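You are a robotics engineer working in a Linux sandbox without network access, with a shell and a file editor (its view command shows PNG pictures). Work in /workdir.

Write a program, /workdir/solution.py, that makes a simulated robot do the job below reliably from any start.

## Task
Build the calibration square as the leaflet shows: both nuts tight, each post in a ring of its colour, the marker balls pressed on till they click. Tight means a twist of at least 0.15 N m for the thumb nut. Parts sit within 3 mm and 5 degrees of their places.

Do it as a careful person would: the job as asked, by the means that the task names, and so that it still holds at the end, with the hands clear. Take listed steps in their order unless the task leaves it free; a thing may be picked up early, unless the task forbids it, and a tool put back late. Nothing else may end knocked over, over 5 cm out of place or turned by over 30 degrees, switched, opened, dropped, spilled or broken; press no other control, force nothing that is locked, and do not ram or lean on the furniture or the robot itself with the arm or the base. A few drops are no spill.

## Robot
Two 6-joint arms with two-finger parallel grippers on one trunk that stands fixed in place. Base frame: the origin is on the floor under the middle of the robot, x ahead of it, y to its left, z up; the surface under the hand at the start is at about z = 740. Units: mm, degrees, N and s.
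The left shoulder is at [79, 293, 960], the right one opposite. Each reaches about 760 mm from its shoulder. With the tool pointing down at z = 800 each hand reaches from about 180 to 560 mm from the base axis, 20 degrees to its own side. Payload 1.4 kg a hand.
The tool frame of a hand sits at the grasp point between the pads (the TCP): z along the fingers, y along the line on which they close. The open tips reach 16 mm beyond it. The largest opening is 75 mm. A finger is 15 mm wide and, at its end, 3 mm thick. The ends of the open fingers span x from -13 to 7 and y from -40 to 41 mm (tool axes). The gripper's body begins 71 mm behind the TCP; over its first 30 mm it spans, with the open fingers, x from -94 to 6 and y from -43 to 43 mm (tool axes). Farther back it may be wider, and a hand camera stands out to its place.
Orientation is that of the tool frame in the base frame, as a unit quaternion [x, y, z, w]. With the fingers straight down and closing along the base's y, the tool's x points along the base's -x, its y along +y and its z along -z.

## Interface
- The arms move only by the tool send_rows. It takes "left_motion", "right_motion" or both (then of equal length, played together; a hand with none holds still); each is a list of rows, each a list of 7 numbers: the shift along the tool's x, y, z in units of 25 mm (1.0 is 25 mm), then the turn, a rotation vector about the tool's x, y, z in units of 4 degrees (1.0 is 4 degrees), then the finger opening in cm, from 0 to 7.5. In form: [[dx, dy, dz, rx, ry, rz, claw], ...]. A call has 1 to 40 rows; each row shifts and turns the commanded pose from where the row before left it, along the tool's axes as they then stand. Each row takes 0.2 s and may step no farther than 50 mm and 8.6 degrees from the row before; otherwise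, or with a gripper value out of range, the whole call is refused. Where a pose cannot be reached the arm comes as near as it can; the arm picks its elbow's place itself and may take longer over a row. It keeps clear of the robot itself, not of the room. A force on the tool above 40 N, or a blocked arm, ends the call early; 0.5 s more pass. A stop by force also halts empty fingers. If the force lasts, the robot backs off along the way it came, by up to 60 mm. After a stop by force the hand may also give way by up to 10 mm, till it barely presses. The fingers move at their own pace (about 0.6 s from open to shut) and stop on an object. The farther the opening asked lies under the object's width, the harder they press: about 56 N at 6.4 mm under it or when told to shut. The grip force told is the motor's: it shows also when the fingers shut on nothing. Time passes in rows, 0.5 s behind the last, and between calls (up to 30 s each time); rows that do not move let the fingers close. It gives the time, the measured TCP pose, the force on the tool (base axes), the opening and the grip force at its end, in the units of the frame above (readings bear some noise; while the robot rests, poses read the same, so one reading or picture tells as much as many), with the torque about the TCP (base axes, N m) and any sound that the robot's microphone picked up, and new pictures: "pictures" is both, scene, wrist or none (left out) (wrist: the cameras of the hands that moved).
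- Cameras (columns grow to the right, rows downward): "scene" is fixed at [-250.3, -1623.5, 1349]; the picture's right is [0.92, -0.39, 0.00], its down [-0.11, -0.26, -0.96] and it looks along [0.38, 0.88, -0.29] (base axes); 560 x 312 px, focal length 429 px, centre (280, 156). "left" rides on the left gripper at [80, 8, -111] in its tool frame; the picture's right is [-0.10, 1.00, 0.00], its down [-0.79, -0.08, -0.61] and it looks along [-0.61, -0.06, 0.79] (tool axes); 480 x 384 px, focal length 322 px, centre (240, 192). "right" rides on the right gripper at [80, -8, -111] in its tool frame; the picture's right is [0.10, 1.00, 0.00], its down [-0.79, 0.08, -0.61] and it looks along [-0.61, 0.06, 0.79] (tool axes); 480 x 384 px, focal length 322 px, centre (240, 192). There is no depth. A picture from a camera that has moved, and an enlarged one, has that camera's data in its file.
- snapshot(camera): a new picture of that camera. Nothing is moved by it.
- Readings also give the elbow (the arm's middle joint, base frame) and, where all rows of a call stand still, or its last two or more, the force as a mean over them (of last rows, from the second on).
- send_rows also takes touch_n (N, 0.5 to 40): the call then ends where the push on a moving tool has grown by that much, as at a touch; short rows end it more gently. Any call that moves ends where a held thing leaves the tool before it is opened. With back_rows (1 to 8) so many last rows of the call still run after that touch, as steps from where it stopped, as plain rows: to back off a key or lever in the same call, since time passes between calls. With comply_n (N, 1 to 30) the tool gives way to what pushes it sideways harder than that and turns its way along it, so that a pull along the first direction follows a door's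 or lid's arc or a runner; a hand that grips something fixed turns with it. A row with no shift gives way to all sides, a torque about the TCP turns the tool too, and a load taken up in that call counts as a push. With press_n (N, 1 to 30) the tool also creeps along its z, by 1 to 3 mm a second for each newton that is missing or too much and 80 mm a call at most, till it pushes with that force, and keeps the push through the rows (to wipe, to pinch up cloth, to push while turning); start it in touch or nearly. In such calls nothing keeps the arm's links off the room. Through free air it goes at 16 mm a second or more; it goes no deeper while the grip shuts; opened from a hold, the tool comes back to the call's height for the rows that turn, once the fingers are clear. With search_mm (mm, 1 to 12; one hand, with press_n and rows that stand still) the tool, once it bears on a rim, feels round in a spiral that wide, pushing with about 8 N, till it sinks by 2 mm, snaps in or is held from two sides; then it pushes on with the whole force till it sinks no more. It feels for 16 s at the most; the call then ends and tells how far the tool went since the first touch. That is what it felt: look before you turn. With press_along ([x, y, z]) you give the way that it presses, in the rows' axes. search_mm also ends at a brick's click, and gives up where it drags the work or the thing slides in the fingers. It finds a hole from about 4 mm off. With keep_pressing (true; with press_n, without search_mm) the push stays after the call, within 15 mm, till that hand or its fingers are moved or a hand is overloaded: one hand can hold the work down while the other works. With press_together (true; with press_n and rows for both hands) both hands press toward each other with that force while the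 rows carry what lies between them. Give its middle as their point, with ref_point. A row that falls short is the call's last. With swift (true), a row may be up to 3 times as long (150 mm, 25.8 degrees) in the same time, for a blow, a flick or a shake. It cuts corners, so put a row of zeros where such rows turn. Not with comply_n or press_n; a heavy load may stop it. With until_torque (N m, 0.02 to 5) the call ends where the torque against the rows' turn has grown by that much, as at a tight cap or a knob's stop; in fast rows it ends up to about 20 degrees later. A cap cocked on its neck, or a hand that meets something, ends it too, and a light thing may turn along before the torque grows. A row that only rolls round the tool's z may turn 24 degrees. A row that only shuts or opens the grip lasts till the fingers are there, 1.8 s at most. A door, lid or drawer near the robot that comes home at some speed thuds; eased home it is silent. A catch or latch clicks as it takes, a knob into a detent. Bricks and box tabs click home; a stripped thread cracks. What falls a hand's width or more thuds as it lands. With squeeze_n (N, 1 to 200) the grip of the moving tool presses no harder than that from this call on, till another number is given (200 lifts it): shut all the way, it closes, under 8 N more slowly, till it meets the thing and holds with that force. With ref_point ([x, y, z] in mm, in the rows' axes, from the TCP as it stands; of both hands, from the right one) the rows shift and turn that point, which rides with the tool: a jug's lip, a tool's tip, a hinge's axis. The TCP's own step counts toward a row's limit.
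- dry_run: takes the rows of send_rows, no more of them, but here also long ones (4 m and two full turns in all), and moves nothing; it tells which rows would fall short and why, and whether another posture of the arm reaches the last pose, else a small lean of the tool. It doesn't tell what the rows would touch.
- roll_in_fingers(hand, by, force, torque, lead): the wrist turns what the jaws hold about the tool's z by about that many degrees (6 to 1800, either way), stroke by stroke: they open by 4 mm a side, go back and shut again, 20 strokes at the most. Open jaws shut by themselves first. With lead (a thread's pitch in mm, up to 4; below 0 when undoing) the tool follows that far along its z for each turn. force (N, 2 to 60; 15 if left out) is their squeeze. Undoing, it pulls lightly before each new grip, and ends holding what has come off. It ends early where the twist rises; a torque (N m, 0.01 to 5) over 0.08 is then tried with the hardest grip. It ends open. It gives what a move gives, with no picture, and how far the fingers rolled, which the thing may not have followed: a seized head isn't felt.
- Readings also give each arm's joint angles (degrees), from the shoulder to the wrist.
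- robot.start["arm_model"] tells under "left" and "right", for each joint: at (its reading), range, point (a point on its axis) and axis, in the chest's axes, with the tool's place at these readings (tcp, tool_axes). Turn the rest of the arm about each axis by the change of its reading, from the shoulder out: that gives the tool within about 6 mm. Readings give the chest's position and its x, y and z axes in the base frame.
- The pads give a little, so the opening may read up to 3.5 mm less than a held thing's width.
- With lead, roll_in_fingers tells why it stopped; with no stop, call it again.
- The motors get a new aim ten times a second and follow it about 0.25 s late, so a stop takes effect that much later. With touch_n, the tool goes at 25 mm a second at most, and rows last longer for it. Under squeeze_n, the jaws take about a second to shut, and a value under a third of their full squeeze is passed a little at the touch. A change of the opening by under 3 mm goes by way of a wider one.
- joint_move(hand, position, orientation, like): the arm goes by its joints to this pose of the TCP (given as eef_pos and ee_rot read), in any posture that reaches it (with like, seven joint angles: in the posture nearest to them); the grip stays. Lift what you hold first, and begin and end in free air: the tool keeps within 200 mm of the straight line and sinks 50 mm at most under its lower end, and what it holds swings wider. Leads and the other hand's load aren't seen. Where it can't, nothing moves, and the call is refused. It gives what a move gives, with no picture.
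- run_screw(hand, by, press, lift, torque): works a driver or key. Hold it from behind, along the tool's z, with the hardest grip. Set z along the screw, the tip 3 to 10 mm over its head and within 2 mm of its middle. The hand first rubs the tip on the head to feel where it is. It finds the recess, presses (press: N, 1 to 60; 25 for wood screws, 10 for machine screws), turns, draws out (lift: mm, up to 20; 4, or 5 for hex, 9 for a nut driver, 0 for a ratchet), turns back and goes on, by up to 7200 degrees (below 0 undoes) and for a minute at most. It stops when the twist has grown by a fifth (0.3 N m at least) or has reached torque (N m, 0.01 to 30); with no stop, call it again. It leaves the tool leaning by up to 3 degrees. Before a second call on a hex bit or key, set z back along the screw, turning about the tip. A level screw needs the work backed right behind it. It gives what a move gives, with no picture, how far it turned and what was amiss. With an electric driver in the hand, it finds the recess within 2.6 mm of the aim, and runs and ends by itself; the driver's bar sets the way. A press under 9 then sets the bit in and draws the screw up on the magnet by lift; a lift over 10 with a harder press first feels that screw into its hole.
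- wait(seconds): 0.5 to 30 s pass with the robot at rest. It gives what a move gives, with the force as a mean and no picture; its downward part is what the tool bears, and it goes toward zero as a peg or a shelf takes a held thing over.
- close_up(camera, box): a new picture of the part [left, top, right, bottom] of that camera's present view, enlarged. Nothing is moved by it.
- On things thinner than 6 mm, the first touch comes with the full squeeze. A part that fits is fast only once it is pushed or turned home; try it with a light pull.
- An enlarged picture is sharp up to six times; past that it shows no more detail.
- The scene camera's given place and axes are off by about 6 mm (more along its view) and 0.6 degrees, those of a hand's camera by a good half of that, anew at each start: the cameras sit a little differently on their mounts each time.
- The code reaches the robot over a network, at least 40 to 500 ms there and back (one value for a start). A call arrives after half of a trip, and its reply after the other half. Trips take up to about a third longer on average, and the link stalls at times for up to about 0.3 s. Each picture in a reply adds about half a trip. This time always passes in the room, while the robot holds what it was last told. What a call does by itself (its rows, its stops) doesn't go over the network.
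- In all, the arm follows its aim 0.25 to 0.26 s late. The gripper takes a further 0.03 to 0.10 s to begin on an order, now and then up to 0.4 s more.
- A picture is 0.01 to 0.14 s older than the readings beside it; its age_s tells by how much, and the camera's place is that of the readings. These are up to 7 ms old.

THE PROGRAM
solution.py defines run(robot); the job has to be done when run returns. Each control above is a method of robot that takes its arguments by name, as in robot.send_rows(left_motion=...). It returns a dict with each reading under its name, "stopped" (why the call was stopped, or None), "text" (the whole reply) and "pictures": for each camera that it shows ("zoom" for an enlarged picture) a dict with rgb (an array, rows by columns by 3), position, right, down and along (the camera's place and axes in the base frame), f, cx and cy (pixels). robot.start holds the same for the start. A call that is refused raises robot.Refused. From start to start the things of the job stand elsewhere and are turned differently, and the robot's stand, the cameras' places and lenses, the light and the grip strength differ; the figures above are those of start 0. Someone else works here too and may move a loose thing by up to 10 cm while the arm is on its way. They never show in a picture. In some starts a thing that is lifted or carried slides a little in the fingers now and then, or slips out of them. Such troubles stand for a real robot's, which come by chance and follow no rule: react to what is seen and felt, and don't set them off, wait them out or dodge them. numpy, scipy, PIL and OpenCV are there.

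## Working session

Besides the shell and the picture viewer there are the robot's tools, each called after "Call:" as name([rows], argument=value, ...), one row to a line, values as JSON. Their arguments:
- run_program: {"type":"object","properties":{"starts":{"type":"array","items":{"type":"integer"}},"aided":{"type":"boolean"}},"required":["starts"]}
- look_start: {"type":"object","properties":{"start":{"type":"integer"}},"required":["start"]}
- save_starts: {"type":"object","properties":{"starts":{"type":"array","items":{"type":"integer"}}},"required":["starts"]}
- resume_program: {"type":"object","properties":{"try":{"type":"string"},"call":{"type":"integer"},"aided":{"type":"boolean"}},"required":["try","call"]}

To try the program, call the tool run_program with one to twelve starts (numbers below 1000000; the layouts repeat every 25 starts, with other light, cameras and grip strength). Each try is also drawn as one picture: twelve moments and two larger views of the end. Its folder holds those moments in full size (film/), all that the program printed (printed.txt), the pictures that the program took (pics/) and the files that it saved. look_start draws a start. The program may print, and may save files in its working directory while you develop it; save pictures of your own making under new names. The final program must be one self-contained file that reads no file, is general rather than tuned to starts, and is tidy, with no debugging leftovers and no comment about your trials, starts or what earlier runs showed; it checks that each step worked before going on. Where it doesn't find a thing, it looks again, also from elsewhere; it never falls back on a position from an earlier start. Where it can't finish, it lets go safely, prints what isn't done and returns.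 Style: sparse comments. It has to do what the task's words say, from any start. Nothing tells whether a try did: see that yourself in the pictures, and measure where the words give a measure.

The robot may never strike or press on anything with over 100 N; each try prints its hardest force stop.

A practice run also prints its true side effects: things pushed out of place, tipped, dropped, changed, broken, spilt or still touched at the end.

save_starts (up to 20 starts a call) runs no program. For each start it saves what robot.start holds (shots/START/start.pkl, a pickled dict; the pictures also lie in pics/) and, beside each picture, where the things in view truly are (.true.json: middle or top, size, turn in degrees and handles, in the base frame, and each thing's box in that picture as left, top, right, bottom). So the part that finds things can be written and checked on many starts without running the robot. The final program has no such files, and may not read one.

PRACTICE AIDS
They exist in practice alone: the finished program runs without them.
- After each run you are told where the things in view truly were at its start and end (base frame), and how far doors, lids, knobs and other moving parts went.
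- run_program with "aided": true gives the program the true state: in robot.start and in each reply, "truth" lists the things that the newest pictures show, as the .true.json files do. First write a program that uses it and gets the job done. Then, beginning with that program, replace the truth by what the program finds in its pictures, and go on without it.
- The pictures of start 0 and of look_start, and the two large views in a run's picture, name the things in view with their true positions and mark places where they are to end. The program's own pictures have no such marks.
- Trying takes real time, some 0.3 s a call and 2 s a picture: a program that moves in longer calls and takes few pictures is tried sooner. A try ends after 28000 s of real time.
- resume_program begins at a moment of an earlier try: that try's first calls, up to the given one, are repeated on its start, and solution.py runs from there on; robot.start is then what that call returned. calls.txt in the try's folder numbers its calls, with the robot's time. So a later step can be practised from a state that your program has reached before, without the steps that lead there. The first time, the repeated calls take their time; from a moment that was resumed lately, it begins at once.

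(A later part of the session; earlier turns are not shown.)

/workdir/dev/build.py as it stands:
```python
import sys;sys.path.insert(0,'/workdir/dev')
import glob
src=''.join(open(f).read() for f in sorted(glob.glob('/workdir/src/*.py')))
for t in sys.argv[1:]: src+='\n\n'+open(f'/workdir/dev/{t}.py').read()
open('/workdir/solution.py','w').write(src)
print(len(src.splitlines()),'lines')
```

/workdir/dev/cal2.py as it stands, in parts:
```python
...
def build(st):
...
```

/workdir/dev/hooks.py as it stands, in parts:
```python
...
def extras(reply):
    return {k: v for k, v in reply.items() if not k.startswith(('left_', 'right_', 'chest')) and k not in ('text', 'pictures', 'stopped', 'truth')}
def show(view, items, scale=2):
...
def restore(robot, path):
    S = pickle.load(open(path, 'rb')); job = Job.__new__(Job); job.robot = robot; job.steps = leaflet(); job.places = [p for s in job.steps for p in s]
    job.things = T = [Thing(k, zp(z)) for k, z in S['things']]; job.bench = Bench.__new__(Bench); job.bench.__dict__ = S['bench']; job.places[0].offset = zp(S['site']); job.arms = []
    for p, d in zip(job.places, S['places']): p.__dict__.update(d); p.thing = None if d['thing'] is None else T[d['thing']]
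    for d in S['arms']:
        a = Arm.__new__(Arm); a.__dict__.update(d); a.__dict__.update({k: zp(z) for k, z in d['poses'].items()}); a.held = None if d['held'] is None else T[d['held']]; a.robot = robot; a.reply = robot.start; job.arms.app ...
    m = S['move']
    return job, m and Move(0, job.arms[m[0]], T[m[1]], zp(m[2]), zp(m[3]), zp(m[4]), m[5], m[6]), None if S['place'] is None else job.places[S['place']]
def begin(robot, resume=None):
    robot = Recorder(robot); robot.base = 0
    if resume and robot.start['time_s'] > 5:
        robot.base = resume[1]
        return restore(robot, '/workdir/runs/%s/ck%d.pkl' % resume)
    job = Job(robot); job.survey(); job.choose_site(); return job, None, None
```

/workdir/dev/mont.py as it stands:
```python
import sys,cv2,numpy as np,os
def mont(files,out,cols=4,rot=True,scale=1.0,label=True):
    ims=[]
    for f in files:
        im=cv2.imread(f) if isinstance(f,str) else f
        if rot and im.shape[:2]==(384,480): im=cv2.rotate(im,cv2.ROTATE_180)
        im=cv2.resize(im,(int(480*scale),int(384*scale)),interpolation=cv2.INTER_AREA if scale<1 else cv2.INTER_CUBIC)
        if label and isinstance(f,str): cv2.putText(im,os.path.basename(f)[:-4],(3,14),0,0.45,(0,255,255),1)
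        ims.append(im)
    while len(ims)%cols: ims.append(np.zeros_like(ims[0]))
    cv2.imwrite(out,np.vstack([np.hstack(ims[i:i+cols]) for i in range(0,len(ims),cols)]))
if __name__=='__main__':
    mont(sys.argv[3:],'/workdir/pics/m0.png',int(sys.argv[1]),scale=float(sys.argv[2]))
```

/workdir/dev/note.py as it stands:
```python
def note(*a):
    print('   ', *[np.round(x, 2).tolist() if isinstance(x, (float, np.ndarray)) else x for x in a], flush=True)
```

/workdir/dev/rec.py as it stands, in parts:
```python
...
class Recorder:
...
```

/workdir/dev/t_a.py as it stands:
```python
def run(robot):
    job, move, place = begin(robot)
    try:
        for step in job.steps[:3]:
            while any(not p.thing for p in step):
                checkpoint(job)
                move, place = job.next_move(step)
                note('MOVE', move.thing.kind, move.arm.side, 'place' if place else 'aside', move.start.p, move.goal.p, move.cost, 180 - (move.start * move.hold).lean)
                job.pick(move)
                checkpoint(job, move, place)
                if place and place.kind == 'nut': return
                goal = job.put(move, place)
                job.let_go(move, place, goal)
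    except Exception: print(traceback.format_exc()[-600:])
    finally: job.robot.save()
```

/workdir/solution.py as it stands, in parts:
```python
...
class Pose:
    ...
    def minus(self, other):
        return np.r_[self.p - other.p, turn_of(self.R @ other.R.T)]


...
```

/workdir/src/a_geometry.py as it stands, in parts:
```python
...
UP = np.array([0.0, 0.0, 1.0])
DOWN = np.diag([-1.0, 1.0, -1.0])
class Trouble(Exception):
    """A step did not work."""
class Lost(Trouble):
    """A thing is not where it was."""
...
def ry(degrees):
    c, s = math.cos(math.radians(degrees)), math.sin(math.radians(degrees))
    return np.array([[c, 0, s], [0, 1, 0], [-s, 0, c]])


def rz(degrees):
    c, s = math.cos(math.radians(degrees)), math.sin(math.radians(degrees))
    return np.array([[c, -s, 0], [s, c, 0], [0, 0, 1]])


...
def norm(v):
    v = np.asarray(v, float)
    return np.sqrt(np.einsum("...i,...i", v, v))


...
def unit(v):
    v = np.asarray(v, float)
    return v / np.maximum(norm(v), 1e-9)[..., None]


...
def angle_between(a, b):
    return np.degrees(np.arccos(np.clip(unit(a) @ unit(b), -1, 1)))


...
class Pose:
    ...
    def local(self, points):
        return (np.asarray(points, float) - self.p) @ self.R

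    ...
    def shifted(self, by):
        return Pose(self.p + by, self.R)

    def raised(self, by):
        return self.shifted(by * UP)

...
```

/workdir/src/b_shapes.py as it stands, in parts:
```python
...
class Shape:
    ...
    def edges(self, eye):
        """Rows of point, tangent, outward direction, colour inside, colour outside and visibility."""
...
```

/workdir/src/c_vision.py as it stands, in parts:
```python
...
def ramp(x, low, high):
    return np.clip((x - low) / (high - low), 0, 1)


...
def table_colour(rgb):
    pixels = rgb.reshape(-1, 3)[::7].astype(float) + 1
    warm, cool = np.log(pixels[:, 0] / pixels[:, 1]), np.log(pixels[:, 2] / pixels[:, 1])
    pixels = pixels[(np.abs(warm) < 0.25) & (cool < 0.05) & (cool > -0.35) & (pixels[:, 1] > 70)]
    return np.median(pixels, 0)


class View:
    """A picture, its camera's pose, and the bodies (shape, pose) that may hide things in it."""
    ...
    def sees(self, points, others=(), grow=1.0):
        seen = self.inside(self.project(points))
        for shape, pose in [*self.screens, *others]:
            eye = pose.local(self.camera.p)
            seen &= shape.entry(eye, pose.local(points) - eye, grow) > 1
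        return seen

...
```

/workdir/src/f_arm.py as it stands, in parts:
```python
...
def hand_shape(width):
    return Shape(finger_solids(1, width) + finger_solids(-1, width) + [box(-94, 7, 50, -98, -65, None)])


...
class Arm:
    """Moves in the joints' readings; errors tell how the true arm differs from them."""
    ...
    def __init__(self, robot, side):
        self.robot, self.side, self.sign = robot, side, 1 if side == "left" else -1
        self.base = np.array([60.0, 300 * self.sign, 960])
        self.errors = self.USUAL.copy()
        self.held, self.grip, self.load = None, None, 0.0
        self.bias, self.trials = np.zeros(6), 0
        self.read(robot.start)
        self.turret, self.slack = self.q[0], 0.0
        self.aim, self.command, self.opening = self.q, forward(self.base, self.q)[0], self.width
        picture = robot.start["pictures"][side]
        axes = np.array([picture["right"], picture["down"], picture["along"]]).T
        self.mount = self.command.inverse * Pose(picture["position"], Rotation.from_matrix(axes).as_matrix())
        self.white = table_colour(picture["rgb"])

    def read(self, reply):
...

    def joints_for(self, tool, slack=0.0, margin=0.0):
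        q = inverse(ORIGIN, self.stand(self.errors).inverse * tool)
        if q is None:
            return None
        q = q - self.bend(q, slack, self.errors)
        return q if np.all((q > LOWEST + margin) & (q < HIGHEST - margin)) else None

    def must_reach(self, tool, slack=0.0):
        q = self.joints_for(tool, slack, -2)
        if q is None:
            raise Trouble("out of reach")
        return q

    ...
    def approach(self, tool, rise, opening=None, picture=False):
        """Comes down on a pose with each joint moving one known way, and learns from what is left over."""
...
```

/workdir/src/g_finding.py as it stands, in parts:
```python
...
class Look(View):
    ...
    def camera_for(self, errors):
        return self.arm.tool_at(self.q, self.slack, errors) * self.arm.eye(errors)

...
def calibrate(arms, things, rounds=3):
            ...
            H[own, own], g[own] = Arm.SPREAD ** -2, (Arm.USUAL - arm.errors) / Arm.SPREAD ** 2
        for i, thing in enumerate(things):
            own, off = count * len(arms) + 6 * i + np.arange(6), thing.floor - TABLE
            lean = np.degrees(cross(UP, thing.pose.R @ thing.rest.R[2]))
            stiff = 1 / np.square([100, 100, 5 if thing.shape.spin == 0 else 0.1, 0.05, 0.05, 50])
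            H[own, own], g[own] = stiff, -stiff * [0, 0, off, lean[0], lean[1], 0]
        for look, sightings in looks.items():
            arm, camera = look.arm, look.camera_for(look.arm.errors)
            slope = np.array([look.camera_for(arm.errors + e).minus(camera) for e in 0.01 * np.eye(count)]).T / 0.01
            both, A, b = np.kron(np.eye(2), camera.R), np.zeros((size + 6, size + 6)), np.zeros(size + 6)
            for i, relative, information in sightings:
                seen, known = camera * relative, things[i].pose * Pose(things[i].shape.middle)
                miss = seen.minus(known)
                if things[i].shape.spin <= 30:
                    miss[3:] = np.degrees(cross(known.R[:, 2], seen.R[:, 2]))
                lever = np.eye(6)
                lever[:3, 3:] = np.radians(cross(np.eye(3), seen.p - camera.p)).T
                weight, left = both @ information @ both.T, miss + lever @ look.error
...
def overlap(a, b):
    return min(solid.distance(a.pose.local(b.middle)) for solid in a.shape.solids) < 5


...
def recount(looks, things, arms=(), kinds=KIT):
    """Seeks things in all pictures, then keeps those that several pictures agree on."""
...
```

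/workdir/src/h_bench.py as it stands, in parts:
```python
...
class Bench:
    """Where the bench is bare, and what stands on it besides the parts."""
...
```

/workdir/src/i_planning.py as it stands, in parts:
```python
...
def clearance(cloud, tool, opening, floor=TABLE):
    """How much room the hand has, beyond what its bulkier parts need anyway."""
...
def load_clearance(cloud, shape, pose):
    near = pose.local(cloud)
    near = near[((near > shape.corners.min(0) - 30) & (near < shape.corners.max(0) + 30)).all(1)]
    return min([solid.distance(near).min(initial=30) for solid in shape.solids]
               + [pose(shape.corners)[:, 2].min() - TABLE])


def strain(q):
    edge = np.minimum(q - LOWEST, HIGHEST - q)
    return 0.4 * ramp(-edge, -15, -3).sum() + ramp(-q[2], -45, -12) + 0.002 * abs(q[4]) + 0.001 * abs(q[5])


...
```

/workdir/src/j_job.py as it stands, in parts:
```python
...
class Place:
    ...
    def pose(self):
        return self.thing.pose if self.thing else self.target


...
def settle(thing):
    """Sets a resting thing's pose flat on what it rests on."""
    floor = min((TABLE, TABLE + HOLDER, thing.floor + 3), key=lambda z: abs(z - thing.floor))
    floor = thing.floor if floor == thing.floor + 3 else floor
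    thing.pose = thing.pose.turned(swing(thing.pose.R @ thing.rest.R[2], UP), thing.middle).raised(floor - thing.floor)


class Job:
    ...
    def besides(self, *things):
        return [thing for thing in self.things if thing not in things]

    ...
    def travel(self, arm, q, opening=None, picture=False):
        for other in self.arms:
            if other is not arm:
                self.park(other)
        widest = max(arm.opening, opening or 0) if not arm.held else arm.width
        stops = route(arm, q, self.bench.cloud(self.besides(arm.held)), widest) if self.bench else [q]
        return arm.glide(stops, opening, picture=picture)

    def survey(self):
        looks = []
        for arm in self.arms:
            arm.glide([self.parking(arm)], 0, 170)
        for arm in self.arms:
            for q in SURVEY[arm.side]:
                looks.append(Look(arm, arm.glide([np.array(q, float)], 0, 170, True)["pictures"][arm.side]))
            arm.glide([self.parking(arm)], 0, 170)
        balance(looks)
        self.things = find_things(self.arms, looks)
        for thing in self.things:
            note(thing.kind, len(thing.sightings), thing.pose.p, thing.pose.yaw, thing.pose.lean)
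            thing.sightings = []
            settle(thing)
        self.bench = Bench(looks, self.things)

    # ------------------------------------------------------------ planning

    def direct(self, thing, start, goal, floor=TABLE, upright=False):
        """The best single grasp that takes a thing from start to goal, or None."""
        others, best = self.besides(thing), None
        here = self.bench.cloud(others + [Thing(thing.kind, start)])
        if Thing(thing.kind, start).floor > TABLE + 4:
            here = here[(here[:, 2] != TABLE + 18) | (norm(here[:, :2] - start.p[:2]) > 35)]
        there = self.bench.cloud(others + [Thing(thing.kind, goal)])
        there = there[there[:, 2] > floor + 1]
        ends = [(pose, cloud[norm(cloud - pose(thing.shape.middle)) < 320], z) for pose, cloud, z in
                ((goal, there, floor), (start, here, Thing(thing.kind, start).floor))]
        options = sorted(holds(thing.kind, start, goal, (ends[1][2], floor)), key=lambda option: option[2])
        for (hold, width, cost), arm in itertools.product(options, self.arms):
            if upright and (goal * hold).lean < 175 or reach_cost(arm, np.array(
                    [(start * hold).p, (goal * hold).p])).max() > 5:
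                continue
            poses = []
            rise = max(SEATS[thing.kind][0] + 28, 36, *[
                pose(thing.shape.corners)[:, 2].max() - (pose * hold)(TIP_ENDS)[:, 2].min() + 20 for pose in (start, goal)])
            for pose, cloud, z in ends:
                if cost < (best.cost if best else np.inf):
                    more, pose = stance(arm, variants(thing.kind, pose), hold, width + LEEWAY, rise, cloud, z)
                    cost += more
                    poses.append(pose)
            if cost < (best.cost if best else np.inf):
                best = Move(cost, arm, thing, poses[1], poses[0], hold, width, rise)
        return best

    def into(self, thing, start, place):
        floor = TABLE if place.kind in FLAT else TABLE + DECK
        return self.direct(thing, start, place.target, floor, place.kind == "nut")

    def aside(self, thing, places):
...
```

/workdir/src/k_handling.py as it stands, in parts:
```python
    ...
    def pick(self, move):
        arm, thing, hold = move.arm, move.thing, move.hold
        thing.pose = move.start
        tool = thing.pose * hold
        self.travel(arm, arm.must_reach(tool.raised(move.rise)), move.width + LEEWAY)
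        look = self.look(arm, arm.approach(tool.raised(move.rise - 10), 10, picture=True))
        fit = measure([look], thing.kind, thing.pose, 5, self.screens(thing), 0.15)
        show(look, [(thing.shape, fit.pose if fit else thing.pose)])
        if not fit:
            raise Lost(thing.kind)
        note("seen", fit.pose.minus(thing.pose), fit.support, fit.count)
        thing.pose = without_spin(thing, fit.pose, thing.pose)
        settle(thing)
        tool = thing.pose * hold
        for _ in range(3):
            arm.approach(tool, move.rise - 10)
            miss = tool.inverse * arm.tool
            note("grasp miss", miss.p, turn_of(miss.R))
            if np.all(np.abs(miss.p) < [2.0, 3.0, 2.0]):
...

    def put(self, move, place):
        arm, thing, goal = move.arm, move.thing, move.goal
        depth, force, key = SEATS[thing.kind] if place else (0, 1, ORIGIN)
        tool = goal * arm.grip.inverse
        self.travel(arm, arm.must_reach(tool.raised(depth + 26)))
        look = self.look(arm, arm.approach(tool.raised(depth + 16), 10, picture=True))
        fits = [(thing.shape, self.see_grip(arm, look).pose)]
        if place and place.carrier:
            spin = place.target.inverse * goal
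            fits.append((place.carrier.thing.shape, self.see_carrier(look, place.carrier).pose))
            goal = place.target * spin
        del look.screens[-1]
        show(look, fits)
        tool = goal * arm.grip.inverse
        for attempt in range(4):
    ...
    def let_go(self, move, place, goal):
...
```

Call:
run_program(starts=[0])

```text
start 0: the program ran to its end; ended at 117 s after 30 calls; force stops 0; side effects: none; picture: runs/018_start0/film.png
truly, at the start (base frame, mm): corner piece middle [492.0, 277.0, 756.0], turned 17.0 degrees; long arm middle [500.0, 22.0, 750.0], turned -102.0 degrees; short arm middle [341.0, -32.0, 750.0], turned 16.0 degrees; spirit level middle [265.0, 81.0, 749.0], turned 169.0 degrees; spirit level middle [393.0, 75.0, 749.0], turned 126.0 degrees; tall gold post middle [517.0, -332.0, 786.0], turned -92.0 degrees; short red post middle [277.0, -243.0, 759.0], turned -102.0 degrees; medium blue post middle [471.0, -376.0, 775.0], turned -92.0 degrees; short red post middle [462.0, -218.0, 759.0], turned 11.0 degrees; tall gold post middle [516.0, -377.0, 786.0], turned -92.0 degrees; thumb nut middle [356.0, 304.0, 747.0], turned -133.0 degrees; thumb nut middle [337.0, 100.0, 747.0], turned -24.0 degrees; marker ball middle [342.0, -501.0, 754.0], turned 94.0 degrees; marker ball middle [531.0, -142.0, 754.0], turned 34.0 degrees; marker ball middle [304.0, -189.0, 754.0], turned -112.0 degrees; marker ball middle [493.0, -454.0, 754.0], turned 28.0 degrees
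truly, at the end (base frame, mm): corner piece middle [492.0, 277.0, 756.0], turned 17.0 degrees; long arm middle [500.0, 22.0, 750.0], turned -102.0 degrees; short arm middle [273.0, 3.0, 750.0], turned 16.0 degrees; spirit level middle [265.0, 81.0, 749.0], turned 169.0 degrees; spirit level middle [393.0, 75.0, 749.0], turned 126.0 degrees; tall gold post middle [517.0, -332.0, 786.0], turned -92.0 degrees; medium blue post middle [471.0, -376.0, 775.0], turned -92.0 degrees; medium blue post middle [519.0, -287.0, 775.0], turned -92.0 degrees; tall gold post middle [516.0, -377.0, 786.0], turned -92.0 degrees; thumb nut middle [337.0, 100.0, 747.0], turned -24.0 degrees; marker ball middle [342.0, -501.0, 754.0], turned 94.0 degrees; marker ball middle [335.0, -135.0, 754.0], turned 72.0 degrees; marker ball middle [304.0, -189.0, 754.0], turned -112.0 degrees; marker ball middle [493.0, -454.0, 754.0], turned 28.0 degrees; marker ball middle [553.0, -512.0, 754.0], turned -103.0 degrees; blue data lead middle [298.0, -555.0, 743.0]
    long arm 7 [532.63, 165.0, 740.14] -101.67 0.06
    ball 10 [337.65, -132.6, 739.75] 93.97 0.0
    short arm 6 [232.76, -61.96, 739.91] 16.13 0.02
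    corner piece 6 [477.24, 244.86, 739.87] 17.3 0.02
    level 9 [396.03, 78.02, 740.02] 125.73 0.01
    nut 8 [340.24, 102.56, 740.09] -19.9 0.0
    ball 7 [534.13, -139.53, 739.76] 3.28 0.0
    ball 6 [307.51, -187.26, 739.59] -52.47 0.0
    red post 6 [464.93, -216.11, 740.86] -154.57 0.0
    ball 6 [495.99, -451.43, 739.18] 29.92 0.0
    blue post 6 [474.08, -373.4, 747.29] 53.92 0.0
    blue post 6 [522.46, -284.99, 747.61] 21.52 0.0
    nut 5 [358.74, 307.45, 740.06] 0.66 0.0
    ball 5 [556.84, -510.38, 739.29] -50.36 0.0
    ball 5 [345.39, -498.82, 739.6] 69.09 0.0
    red post 5 [280.12, -240.56, 740.38] -156.19 0.0
    level 5 [267.53, 83.79, 740.0] -10.61 0.0
    gold post 5 [520.68, -330.0, 747.25] 45.0 0.01
    gold post 5 [519.07, -375.0, 747.1] -136.56 0.01
    site [230.0, -40.0, 740.0] -90.0 (np.float64(10.626460653083665), np.int64(331))
    == call 28 t 80.8
    MOVE short arm left aside [232.76, -61.96, 740.0] [460.46, 142.0, 740.0] 0.28 0.0
    [v001]
Traceback (most recent call last):
  File "solution.py", line 1650, in run
    job.pick(move)
    ~~~~~~~~^^^^^^
  File "solution.py", line 1478, in pick
    raise Lost(thing.kind)
<run_path>.Lost: short arm
```

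View /workdir/runs/018_start0/v001.jpg

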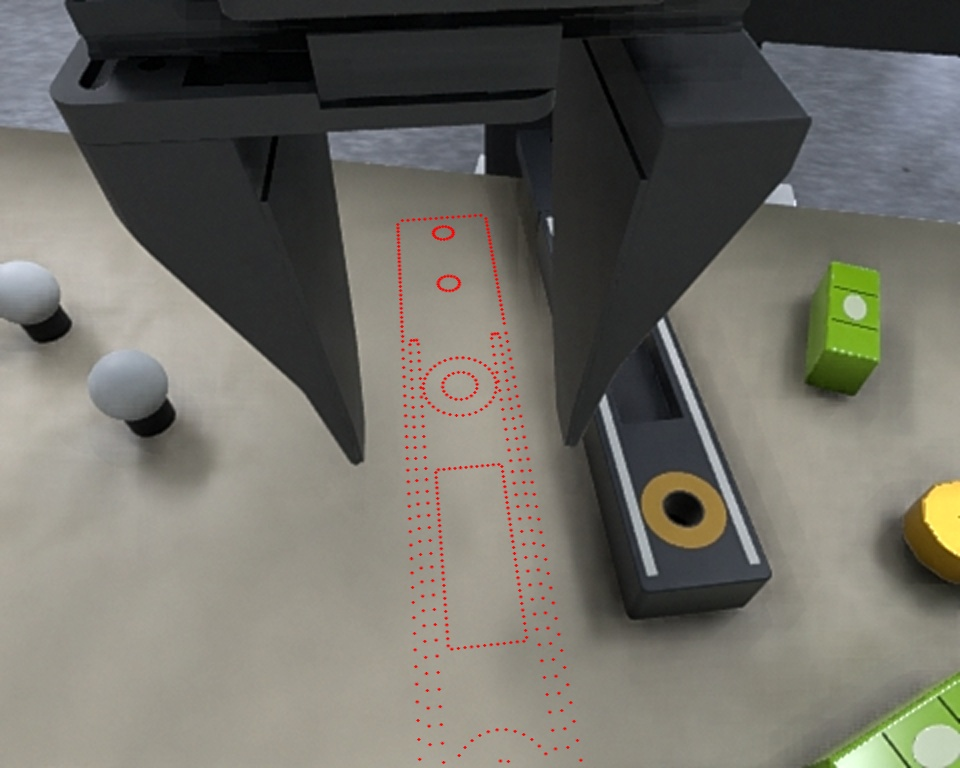

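```bash
cd /workdir && python - <<'E'
s=open('src/j_job.py').read()
s=s.replace("""            note(thing.kind, len(thing.sightings), thing.pose.p, thing.pose.yaw, thing.pose.lean)
""","")
s=s.replace("""        self.bench = Bench(looks, self.things)

""","""        self.bench = Bench(looks, self.things)
        note("found", len(self.things))

    def views_of(self, point, count, distance=270.0):
        \"\"\"Pictures of a point from different sides.\"\"\"
        cloud, options, taken = self.bench.cloud(self.things), [], []
        for arm, yaw, tilt in itertools.product(self.arms, range(0, 360, 20), (-15, 0, 15, 30)):
            eye = Pose(R=rz(yaw) @ DOWN @ ry(tilt)) * arm.eye()
            ray = eye.R @ unit([0, -0.2, 1])
            tool = Pose(point - distance * ray, eye.R) * arm.eye().inverse
            q = arm.joints_for(tool, margin=3)
            if q is not None and not arm.held and ray[2] < -0.6 and clearance(cloud, tool, 0) > 18:
                options.append((strain(q) + ray[2], arm, q, ray))
        for _ in range(count if options else 0):
            _, arm, q, ray = min(options, key=lambda o: o[0] + norm(o[2] - o[1].aim) / 300 + sum(
                2 * ramp(-angle_between(o[3], other), -50, 0) for other in taken))
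            taken.append(ray)
            yield self.look(arm, self.travel(arm, q, 0, picture=True))

    def search(self, thing):
        \"\"\"Finds a loose thing that is not where it was.\"\"\"
        looks = []
        for look in self.views_of(thing.middle, 5):
            looks.append(look)
            if len(looks) < 2:
                continue
            found = [new for new in recount(looks, [], kinds=[thing.kind]) if len(new.sightings) > 1
                     and not any(overlap(known, new) for known in self.besides(thing))]
            if found:
                thing.pose = min(found, key=lambda new: norm(new.middle - thing.middle)).pose
                note("refound", thing.kind, thing.pose.p, thing.pose.yaw, thing.pose.lean, len(looks))
                return settle(thing)
        raise Trouble(f"cannot find the {thing.kind}")

""")
open('src/j_job.py','w').write(s)
s=open('src/k_handling.py').read()
s=s.replace("""        if not fit:
            raise Lost(thing.kind)
        note("seen\"""","""        if not fit:
            raise Lost(thing)
        note("seen\"""")
open('src/k_handling.py','w').write(s)
s=open('dev/t_a.py').read()
s=s.replace("""                job.pick(move)
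""","""                try: job.pick(move)
                except Lost as lost:
                    job.search(lost.args[0]); continue
""").replace("begin(robot)","begin(robot, ('018_start0', 28))")
open('dev/t_a.py','w').write(s)
E
python dev/build.py rec note hooks t_a && python -c "import solution"; tail -4 runs/018_start0/calls.txt | cut -c1-200
```

```text
1689 lines
27 76.4 s send_rows
28 80.8 s send_rows
29 114.4 s send_rows
30 116.8 s send_rows
```

Call:
resume_program(try="018_start0", call=28)

```text
start 0: the program ran to its end; ended at 104 s after 5 calls; force stops 0; side effects: none; picture: runs/019_start0/film.png
truly, at the start (base frame, mm): corner piece middle [492.0, 277.0, 756.0], turned 17.0 degrees; long arm middle [500.0, 22.0, 750.0], turned -102.0 degrees; short arm middle [341.0, -32.0, 750.0], turned 16.0 degrees; spirit level middle [265.0, 81.0, 749.0], turned 169.0 degrees; spirit level middle [393.0, 75.0, 749.0], turned 126.0 degrees; tall gold post middle [517.0, -332.0, 786.0], turned -92.0 degrees; short red post middle [277.0, -243.0, 759.0], turned -102.0 degrees; medium blue post middle [471.0, -376.0, 775.0], turned -92.0 degrees; short red post middle [462.0, -218.0, 759.0], turned 11.0 degrees; tall gold post middle [516.0, -377.0, 786.0], turned -92.0 degrees; thumb nut middle [356.0, 304.0, 747.0], turned -133.0 degrees; thumb nut middle [337.0, 100.0, 747.0], turned -24.0 degrees; marker ball middle [342.0, -501.0, 754.0], turned 94.0 degrees; marker ball middle [531.0, -142.0, 754.0], turned 34.0 degrees; marker ball middle [304.0, -189.0, 754.0], turned -112.0 degrees; marker ball middle [493.0, -454.0, 754.0], turned 28.0 degrees
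truly, at the end (base frame, mm): corner piece middle [492.0, 277.0, 756.0], turned 17.0 degrees; long arm middle [500.0, 22.0, 750.0], turned -102.0 degrees; short arm middle [273.0, 3.0, 750.0], turned 16.0 degrees; spirit level middle [265.0, 81.0, 749.0], turned 169.0 degrees; spirit level middle [393.0, 75.0, 749.0], turned 126.0 degrees; tall gold post middle [517.0, -332.0, 786.0], turned -92.0 degrees; short red post middle [277.0, -243.0, 759.0], turned -102.0 degrees; medium blue post middle [471.0, -376.0, 775.0], turned -92.0 degrees; tall gold post middle [516.0, -377.0, 786.0], turned -92.0 degrees; thumb nut middle [356.0, 304.0, 747.0], turned -133.0 degrees; thumb nut middle [337.0, 100.0, 747.0], turned -24.0 degrees; marker ball middle [342.0, -501.0, 754.0], turned 94.0 degrees; marker ball middle [531.0, -142.0, 754.0], turned 34.0 degrees; marker ball middle [335.0, -135.0, 754.0], turned 72.0 degrees; marker ball middle [304.0, -189.0, 754.0], turned -112.0 degrees; marker ball middle [493.0, -454.0, 754.0], turned 28.0 degrees
    == call 28 t 80.8
    MOVE short arm left aside [232.76, -61.96, 740.0] [460.46, 142.0, 740.0] 0.28 0.0
    [v001]
n run
    job.search(lost.args[0]); continue
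    ~~~~~~~~~~^^^^^^^^^^^^^^
  File "solution.py", line 1345, in search
    found = [new for new in recount(looks, [], kinds=[thing.kind]) if len(new.sightings) > 1
                            ~~~~~~~^^^^^^^^^^^^^^^^^^^^^^^^^^^^^^^
  File "solution.py", line 983, in recount
    calibrate(arms, things)
    ~~~~~~~~~^^^^^^^^^^^^^^
  File "solution.py", line 884, in calibrate
    used = np.r_[arms.index(arm) * count + np.arange(count), count * len(arms) + 6 * i + np.arange(6),
                 ~~~~~~~~~~^^^^^
ValueError: tuple.index(x): x not in tuple
```

```bash
cd /workdir && python - <<'E'
s=open('src/g_finding.py').read()
s=s.replace("""            slope = np.array([look.camera_for(arm.errors + e).minus(camera) for e in 0.01 * np.eye(count)]).T / 0.01
""","""            free = arms.index(arm) * count + np.arange(count) if arm in arms else np.arange(0)
            slope = np.reshape([look.camera_for(arm.errors + e).minus(camera) / 0.01
                                for e in 0.01 * np.eye(len(free))], (-1, 6)).T
""")
s=s.replace("""                used = np.r_[arms.index(arm) * count + np.arange(count), count * len(arms) + 6 * i + np.arange(6),
                             size + np.arange(6)]
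""","""                used = np.r_[free, count * len(arms) + 6 * i + np.arange(6), size + np.arange(6)]
""")
open('src/g_finding.py','w').write(s)
open('dev/build.py','a').write('''
import symtable, builtins
def walk(t):
    yield t
    for c in t.get_children(): yield from walk(c)
top = symtable.symtable(src, 'solution.py', 'exec')
known = {s.get_name() for s in top.get_symbols() if s.is_assigned() or s.is_imported() or s.is_namespace()} | set(dir(builtins))
bad = {(t.get_name(), s.get_name()) for t in walk(top) for s in t.get_symbols() if s.is_global() and s.is_referenced() and s.get_name() not in known}
if bad: print('UNDEFINED', bad)
''')
E
python dev/build.py rec note hooks t_a
```

```text
1690 lines
```

Call:
resume_program(try="018_start0", call=28)

```text
start 0: the program ran to its end; ended at 193 s after 39 calls; force stops 0; side effects: square long is still touched; picture: runs/020_start0/film.png
truly, at the start (base frame, mm): corner piece middle [492.0, 277.0, 756.0], turned 17.0 degrees; long arm middle [500.0, 22.0, 750.0], turned -102.0 degrees; short arm middle [341.0, -32.0, 750.0], turned 16.0 degrees; spirit level middle [265.0, 81.0, 749.0], turned 169.0 degrees; spirit level middle [393.0, 75.0, 749.0], turned 126.0 degrees; tall gold post middle [517.0, -332.0, 786.0], turned -92.0 degrees; short red post middle [277.0, -243.0, 759.0], turned -102.0 degrees; medium blue post middle [471.0, -376.0, 775.0], turned -92.0 degrees; short red post middle [462.0, -218.0, 759.0], turned 11.0 degrees; tall gold post middle [516.0, -377.0, 786.0], turned -92.0 degrees; thumb nut middle [356.0, 304.0, 747.0], turned -133.0 degrees; thumb nut middle [337.0, 100.0, 747.0], turned -24.0 degrees; marker ball middle [342.0, -501.0, 754.0],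 turned 94.0 degrees; marker ball middle [531.0, -142.0, 754.0], turned 34.0 degrees; marker ball middle [304.0, -189.0, 754.0], turned -112.0 degrees; marker ball middle [493.0, -454.0, 754.0], turned 28.0 degrees
truly, at the end (base frame, mm): long arm middle [224.0, -182.0, 780.0], turned -90.0 degrees; short arm middle [357.0, 197.0, 750.0], turned 150.0 degrees; spirit level middle [393.0, 75.0, 749.0], turned 126.0 degrees; tall gold post middle [517.0, -332.0, 786.0], turned -92.0 degrees; short red post middle [277.0, -243.0, 759.0], turned -102.0 degrees; medium blue post middle [471.0, -376.0, 775.0], turned -92.0 degrees; medium blue post middle [519.0, -287.0, 775.0], turned -92.0 degrees; tall gold post middle [516.0, -377.0, 786.0], turned -92.0 degrees; marker ball middle [342.0, -501.0, 754.0], turned 94.0 degrees; marker ball middle [304.0, -189.0, 754.0], turned -112.0 degrees; marker ball middle [493.0, -454.0, 754.0], turned 28.0 degrees; marker ball middle [553.0, -512.0, 754.0], turned -103.0 degrees; marker holder middle [447.0, -330.0, 749.0], turned -92.0 degrees; blue data lead middle [298.0, -555.0, 743.0]; blue plug middle [405.0, -529.0, 747.0], turned -90.0 degrees; blue plug middle [405.0, -581.0, 747.0], turned -90.0 degrees
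2
    == call 33 t 104.1
    MOVE short arm left aside [164.99, -28.0, 740.0] [460.46, 142.0, 740.0] 0.11 0.0
    [v002]
    seen [0.48, -0.14, -0.31, 0.01, -0.05, -0.01] 0.9 420
    grasp miss [0.16, -0.34, -0.12] [0.22, -0.03, 0.07]
    closed 32.0 55.8 [0.44, 0.02, -0.02] [0.09, 0.02, 0.05]
    lifted [-2.21, 3.44, -4.17, 0.66, 0.29, -0.07] [0.1, -0.1, -5.0] 32.0
    == call 39 t 125.7
    grip [0.1, 0.3, 0.3, -0.02, 0.01, -0.07] 0.95 408 0.75
    [v003]
      hover [0.66, 0.26, -0.19] [0.13, -0.24, 0.05]
      sunk [0.41, -0.05, 0.74] [0.15, -0.21, 0.01] [1.9, -1.0, 1.0] {'time_s': 137.3, "left joints allow a turn about the tool's z of": [110.0, -130.0]}
    [v004]
    left at [0.83, -0.08, 1.21, 0.14, -0.31, 0.04] 0.89 426 0.83
    [v005]
    == call 46 t 142.3
    MOVE corner piece left place [477.24, 244.87, 740.0] [230.0, -40.0, 740.0] 0.04 0.0
    [v006]
    seen [0.46, 0.28, -0.11, -0.06, -0.05, -0.05] 0.96 310
    grasp miss [1.83, 1.74, 1.79] [-0.06, -0.09, 0.17]
    closed 31.8 55.9 [1.79, 0.79, 2.29] [0.09, 0.13, 0.11]
    lifted [-1.37, -0.18, -12.3, 0.01, 0.74, -0.07] [-3.1, 0.0, -6.0] 31.8
    == call 51 t 154.4
    grip [-0.03, 0.06, 0.23, -0.02, 0.13, -0.39] 0.95 258 0.86
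    [v007]
      hover [-0.1, -0.03, -0.14] [0.2, -0.11, -0.11]
      sunk [0.38, -0.07, -0.42] [-0.07, -0.18, -0.06] [0.0, -1.7, 0.0] {'time_s': 165.0, "left joints allow a turn about the tool's z of": [10.0, -140.0]}
    [v008]
    left at [-0.66, -0.83, -0.46, 0.5, 0.19, -0.3] 0.96 308 1.0
    [v009]
    == call 58 t 169.6
    MOVE long arm left place [532.62, 165.0, 740.0] [230.0, -40.0, 740.0] 0.66 12.0
    [v010]
    seen [0.9, -0.23, 0.03, -0.03, 0.0, 0.02] 0.74 336
    grasp miss [0.26, 0.65, -2.2] [0.24, -0.04, 0.13]
    grasp miss [0.15, -0.79, -1.01] [-0.25, -0.15, 0.19]
    closed 31.9 56.3 [0.56, -0.85, -0.13] [-0.04, -0.04, 0.14]
    lifted [-4.98, 2.96, -12.51, 0.73, 1.15, -0.01] [0.1, -0.4, -4.8] 31.9
    == call 65 t 187.4
    grip [0.1, -0.01, -0.48, -0.03, 0.02, -0.05] 0.84 413 0.78
    carrier [0.0, 0.0, 0.0, 0.0, 0.0, 0.0] 0.0 0 0.0
Traceback (most recent call last):
  File "solution.py", line 1687, in run
    goal = job.put(move, place)
  File "solution.py", line 1568, in put
    fits.append((place.carrier.thing.shape, self.see_carrier(look, place.carrier).pose))
                                            ~~~~~~~~~~~~~~~~^^^^^^^^^^^^^^^^^^^^^
  File "solution.py", line 1551, in see_carrier
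    raise Lost(thing.kind)
<run_path>.Lost: corner piece
```

```bash
cd /workdir && ls runs/020_start0/pics | tail -4; cd runs/020_start0; python /workdir/dev/mont.py 3 1.0 v004.jpg v005.jpg v007.jpg v009.jpg v010.jpg $(ls pics/*.png | tail -1)
```

```text
084_left.json
084_left.png
093_left.json
093_left.png
```

View /workdir/pics/m0.png

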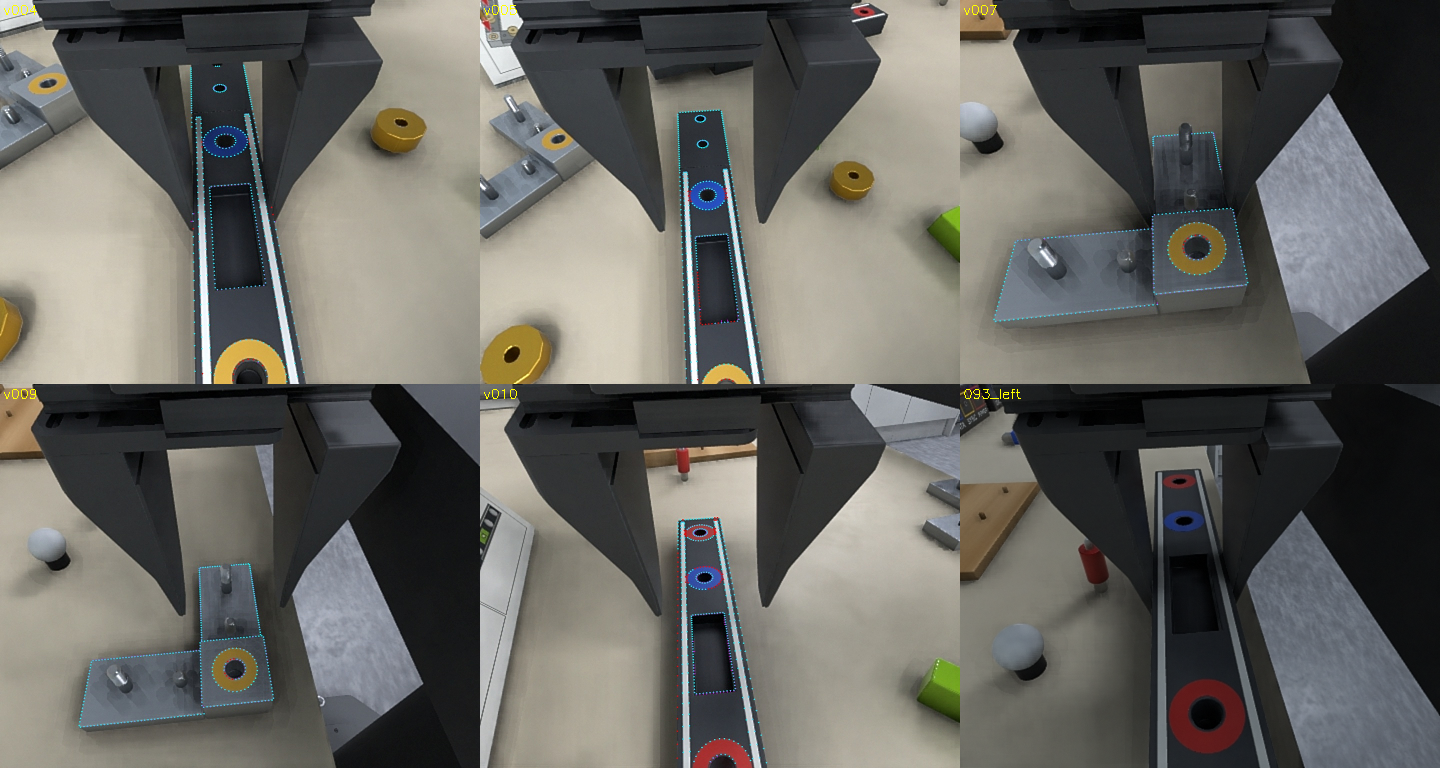

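```bash
cd /workdir && python - <<'E'
s=open('src/f_arm.py').read()
s=s.replace("""        self.white = table_colour(picture["rgb"])
""","""        self.white, self.lens = table_colour(picture["rgb"]), {**picture, "rgb": np.zeros_like(picture["rgb"])}
""")
s=s.replace("""    def joints_for(self, tool,""","""    def share_seen(self, tool, thing):
        \"\"\"How much of a thing's edges the camera would see from a pose of the tool.\"\"\"
        screens = [(hand_shape(round(self.width)), tool)] + ([(self.held.shape, tool * self.grip)] if self.held else [])
        view = View(self.lens, tool * self.eye(), 1, screens)
        points, *_, keep = thing.shape.edges(thing.pose.local(view.camera.p))
        return view.sees(thing.pose(points[keep])).mean()

    def joints_for(self, tool,""")
open('src/f_arm.py','w').write(s)
s=open('src/k_handling.py').read()
s=s.replace("""    def put(self, move, place):
""","""    def vantage(self, arm, tool, thing):
        \"\"\"The pose next to tool from which the camera sees a thing past the hand's load.\"\"\"
        cloud, options = self.bench.cloud(self.besides(arm.held)), []
        toward = (thing.middle - tool.p) * [1, 1, 0]
        for part, side, rise in itertools.product((0, 0.3, 0.6, 0.9), (0, -45, 45, -80, 80), (0, 30, 60)):
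            pose = tool.shifted(part * toward + side * tool.R[:, 1] + rise * UP)
            if arm.joints_for(pose, margin=2) is not None:
                options.append((norm(pose.p - tool.p) / 400 - min(arm.share_seen(pose, thing), 0.75), pose))
        for _, pose in sorted(options, key=lambda option: option[0]):
            if min(clearance(cloud, pose, arm.width), load_clearance(cloud, arm.held.shape, pose * arm.grip)) > 10:
                return pose
        return tool

    def put(self, move, place):
""")
s=s.replace("""        self.travel(arm, arm.must_reach(tool.raised(depth + 26)))
        look = self.look(arm, arm.approach(tool.raised(depth + 16), 10, picture=True))
""","""        lookout = tool.raised(depth + 16)
        if place and place.carrier and arm.share_seen(lookout, place.carrier.thing) < 0.3:
            lookout = self.vantage(arm, lookout.raised(8), place.carrier.thing)
        self.travel(arm, arm.must_reach(lookout.raised(10)))
        look = self.look(arm, arm.approach(lookout, 10, picture=True))
""")
s=s.replace("""        tool = goal * arm.grip.inverse
        for attempt""","""        tool = goal * arm.grip.inverse
        if norm((tool.p - lookout.p)[:2]) > 10:
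            self.travel(arm, arm.must_reach(tool.raised(depth + 20)))
        for attempt""")
open('src/k_handling.py','w').write(s)
s=open('dev/hooks.py').read()
s=s.replace("if not k.startswith(('left_', 'right_', 'chest'))","if not k.startswith(('left', 'right', 'chest', 'time'))")
s=s.replace("a.robot = robot; a.reply = robot.start;","a.robot = robot; a.reply = robot.start; a.lens = d.get('lens') or {**pickle.load(open('/workdir/shots/0/start.pkl', 'rb'))['pictures'][a.side]};")
s+='''
LAGS = []
_follow = Arm.follow
def _logged(self, path, *a, **k):
    before = self.aim, self.q
    try: return _follow(self, path, *a, **k)
    finally: LAGS.append((self.side, before, np.array(path), self.q, self.held and self.held.kind, self.force, self.moment, __import__('sys')._getframe(1).f_code.co_name))
Arm.follow = _logged
_save = Recorder.save
Recorder.save = lambda self: (_save(self), pickle.dump(LAGS, open('lags.pkl', 'wb')))
'''
open('dev/hooks.py','w').write(s)
s=open('dev/t_a.py').read()
s=s.replace("job, move, place = begin(robot, ('018_start0', 28))\n    try:\n","job, move, place = begin(robot, ('020_start0', 65))\n    try:\n        if move: job.let_go(move, place, job.put(move, place))\n")
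open('dev/t_a.py','w').write(s)
E
python dev/build.py rec note hooks t_a; tail -4 runs/020_start0/calls.txt
```

```text
1726 lines
64 184.8 s send_rows
65 187.4 s send_rows
66 190.6 s send_rows
67 193.0 s send_rows
```

Call:
resume_program(try="020_start0", call=65)

```text
start 0: the program ran to its end; ended at 265 s after 31 calls; force stops 0; side effects: square nut short is still touched; picture: runs/021_start0/film.png
truly, at the start (base frame, mm): corner piece middle [492.0, 277.0, 756.0], turned 17.0 degrees; long arm middle [500.0, 22.0, 750.0], turned -102.0 degrees; short arm middle [341.0, -32.0, 750.0], turned 16.0 degrees; spirit level middle [265.0, 81.0, 749.0], turned 169.0 degrees; spirit level middle [393.0, 75.0, 749.0], turned 126.0 degrees; tall gold post middle [517.0, -332.0, 786.0], turned -92.0 degrees; short red post middle [277.0, -243.0, 759.0], turned -102.0 degrees; medium blue post middle [471.0, -376.0, 775.0], turned -92.0 degrees; short red post middle [462.0, -218.0, 759.0], turned 11.0 degrees; tall gold post middle [516.0, -377.0, 786.0], turned -92.0 degrees; thumb nut middle [356.0, 304.0, 747.0], turned -133.0 degrees; thumb nut middle [337.0, 100.0, 747.0], turned -24.0 degrees; marker ball middle [342.0, -501.0, 754.0], turned 94.0 degrees; marker ball middle [531.0, -142.0, 754.0], turned 34.0 degrees; marker ball middle [304.0, -189.0, 754.0], turned -112.0 degrees; marker ball middle [493.0, -454.0, 754.0], turned 28.0 degrees
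truly, at the end (base frame, mm): corner piece middle [254.0, -70.0, 756.0], turned -90.0 degrees; long arm middle [226.0, -186.0, 750.0], turned -90.0 degrees; short arm middle [343.0, -43.0, 750.0], turned 0.0 degrees; spirit level middle [265.0, 81.0, 749.0], turned 169.0 degrees; spirit level middle [393.0, 75.0, 749.0], turned 126.0 degrees; tall gold post middle [517.0, -332.0, 786.0], turned -92.0 degrees; short red post middle [277.0, -243.0, 759.0], turned -102.0 degrees; medium blue post middle [471.0, -376.0, 775.0], turned -92.0 degrees; medium blue post middle [519.0, -287.0, 775.0], turned -92.0 degrees; tall gold post middle [516.0, -377.0, 786.0], turned -92.0 degrees; thumb nut middle [336.0, 101.0, 784.0], turned -27.0 degrees; marker ball middle [342.0, -501.0, 754.0], turned 94.0 degrees; marker ball middle [335.0, -135.0, 754.0], turned 72.0 degrees; marker ball middle [304.0, -189.0, 754.0], turned -112.0 degrees; marker ball middle [493.0, -454.0, 754.0], turned 28.0 degrees; marker ball middle [553.0, -512.0, 754.0], turned -103.0 degrees
    grip [0.09, 0.0, -0.45, -0.02, 0.01, -0.04] 0.84 412 0.78
    carrier [0.07, -0.32, -0.04, 0.0, -0.03, -0.19] 0.91 233 0.79
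    [v001]
      hover [-2.03, 2.55, -2.16] [0.35, 0.28, -0.32]
      hover [0.01, 0.51, -1.26] [0.25, 0.29, 0.11]
      sunk [0.58, 0.05, 0.31] [0.06, 0.27, 0.12] [1.6, -6.5, 2.0] {}
    [v002]
    left at [0.09, -0.42, 0.96, -0.03, -0.05, 0.1] 0.79 369 0.74
    [v003]
    == call 74 t 207.2
    MOVE short arm left place [460.46, 142.0, 740.0] [230.07, -40.32, 739.96] 2.87 24.0
    [v004]
    seen [0.79, 0.42, 0.06, -0.01, -0.01, 0.14] 0.61 269
    grasp miss [1.53, 0.6, 1.01] [0.07, 0.15, 0.17]
    closed 32.0 56.3 [1.59, 1.01, 0.95] [0.06, 0.15, 0.36]
    lifted [2.95, -1.08, -6.58, -0.3, -0.74, 0.09] [-0.9, -0.8, -4.6] 32.0
    == call 79 t 220.2
    grip [0.08, 0.83, 0.0, 0.03, 0.02, -0.41] 0.73 231 0.55
    carrier [-0.12, 0.58, -0.09, -0.01, 0.0, 0.21] 0.98 150 0.46
    [v005]
      hover [-5.11, 2.44, -2.83] [0.4, 1.49, -0.2]
      hover [0.6, 1.53, -0.02] [0.32, -0.02, 0.04]
      hover [-0.41, 0.66, -1.19] [0.16, 0.14, -0.02]
      hover [-0.26, 0.52, -1.63] [0.15, -0.02, -0.13]
      hover [0.39, 0.42, -0.19] [0.23, -0.08, -0.07]
      sunk [0.84, 0.19, -0.61] [0.02, -0.19, -0.1] [-2.3, 0.3, 1.9] {}
    [v006]
    left at [0.15, -0.16, 1.94, -0.18, 0.7, -0.3] 0.86 371 0.75
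    [v007]
    == call 91 t 251.2
    MOVE nut left place [340.24, 102.56, 740.0] [281.94, -39.72, 759.9] 0.01 0.0
    [v008]
    seen [0.74, -0.31, -0.01, -0.0, 0.0, -5.02] 0.72 33
    grasp miss [0.11, -0.12, -0.31] [0.21, -0.1, 0.04]
    closed 23.1 55.8 [0.19, -0.1, 0.3] [0.17, -0.21, 0.05]
    lifted [-1.7, 0.14, -2.47, 0.16, 0.24, -0.07] [0.6, -0.8, -2.3] 23.1
    == call 96 t 265.1
```

```bash
cd /workdir/runs/021_start0; python /workdir/dev/mont.py 3 1.0 v001.jpg v003.jpg v005.jpg v006.jpg v007.jpg v008.jpg
```

```text
(no output)
```

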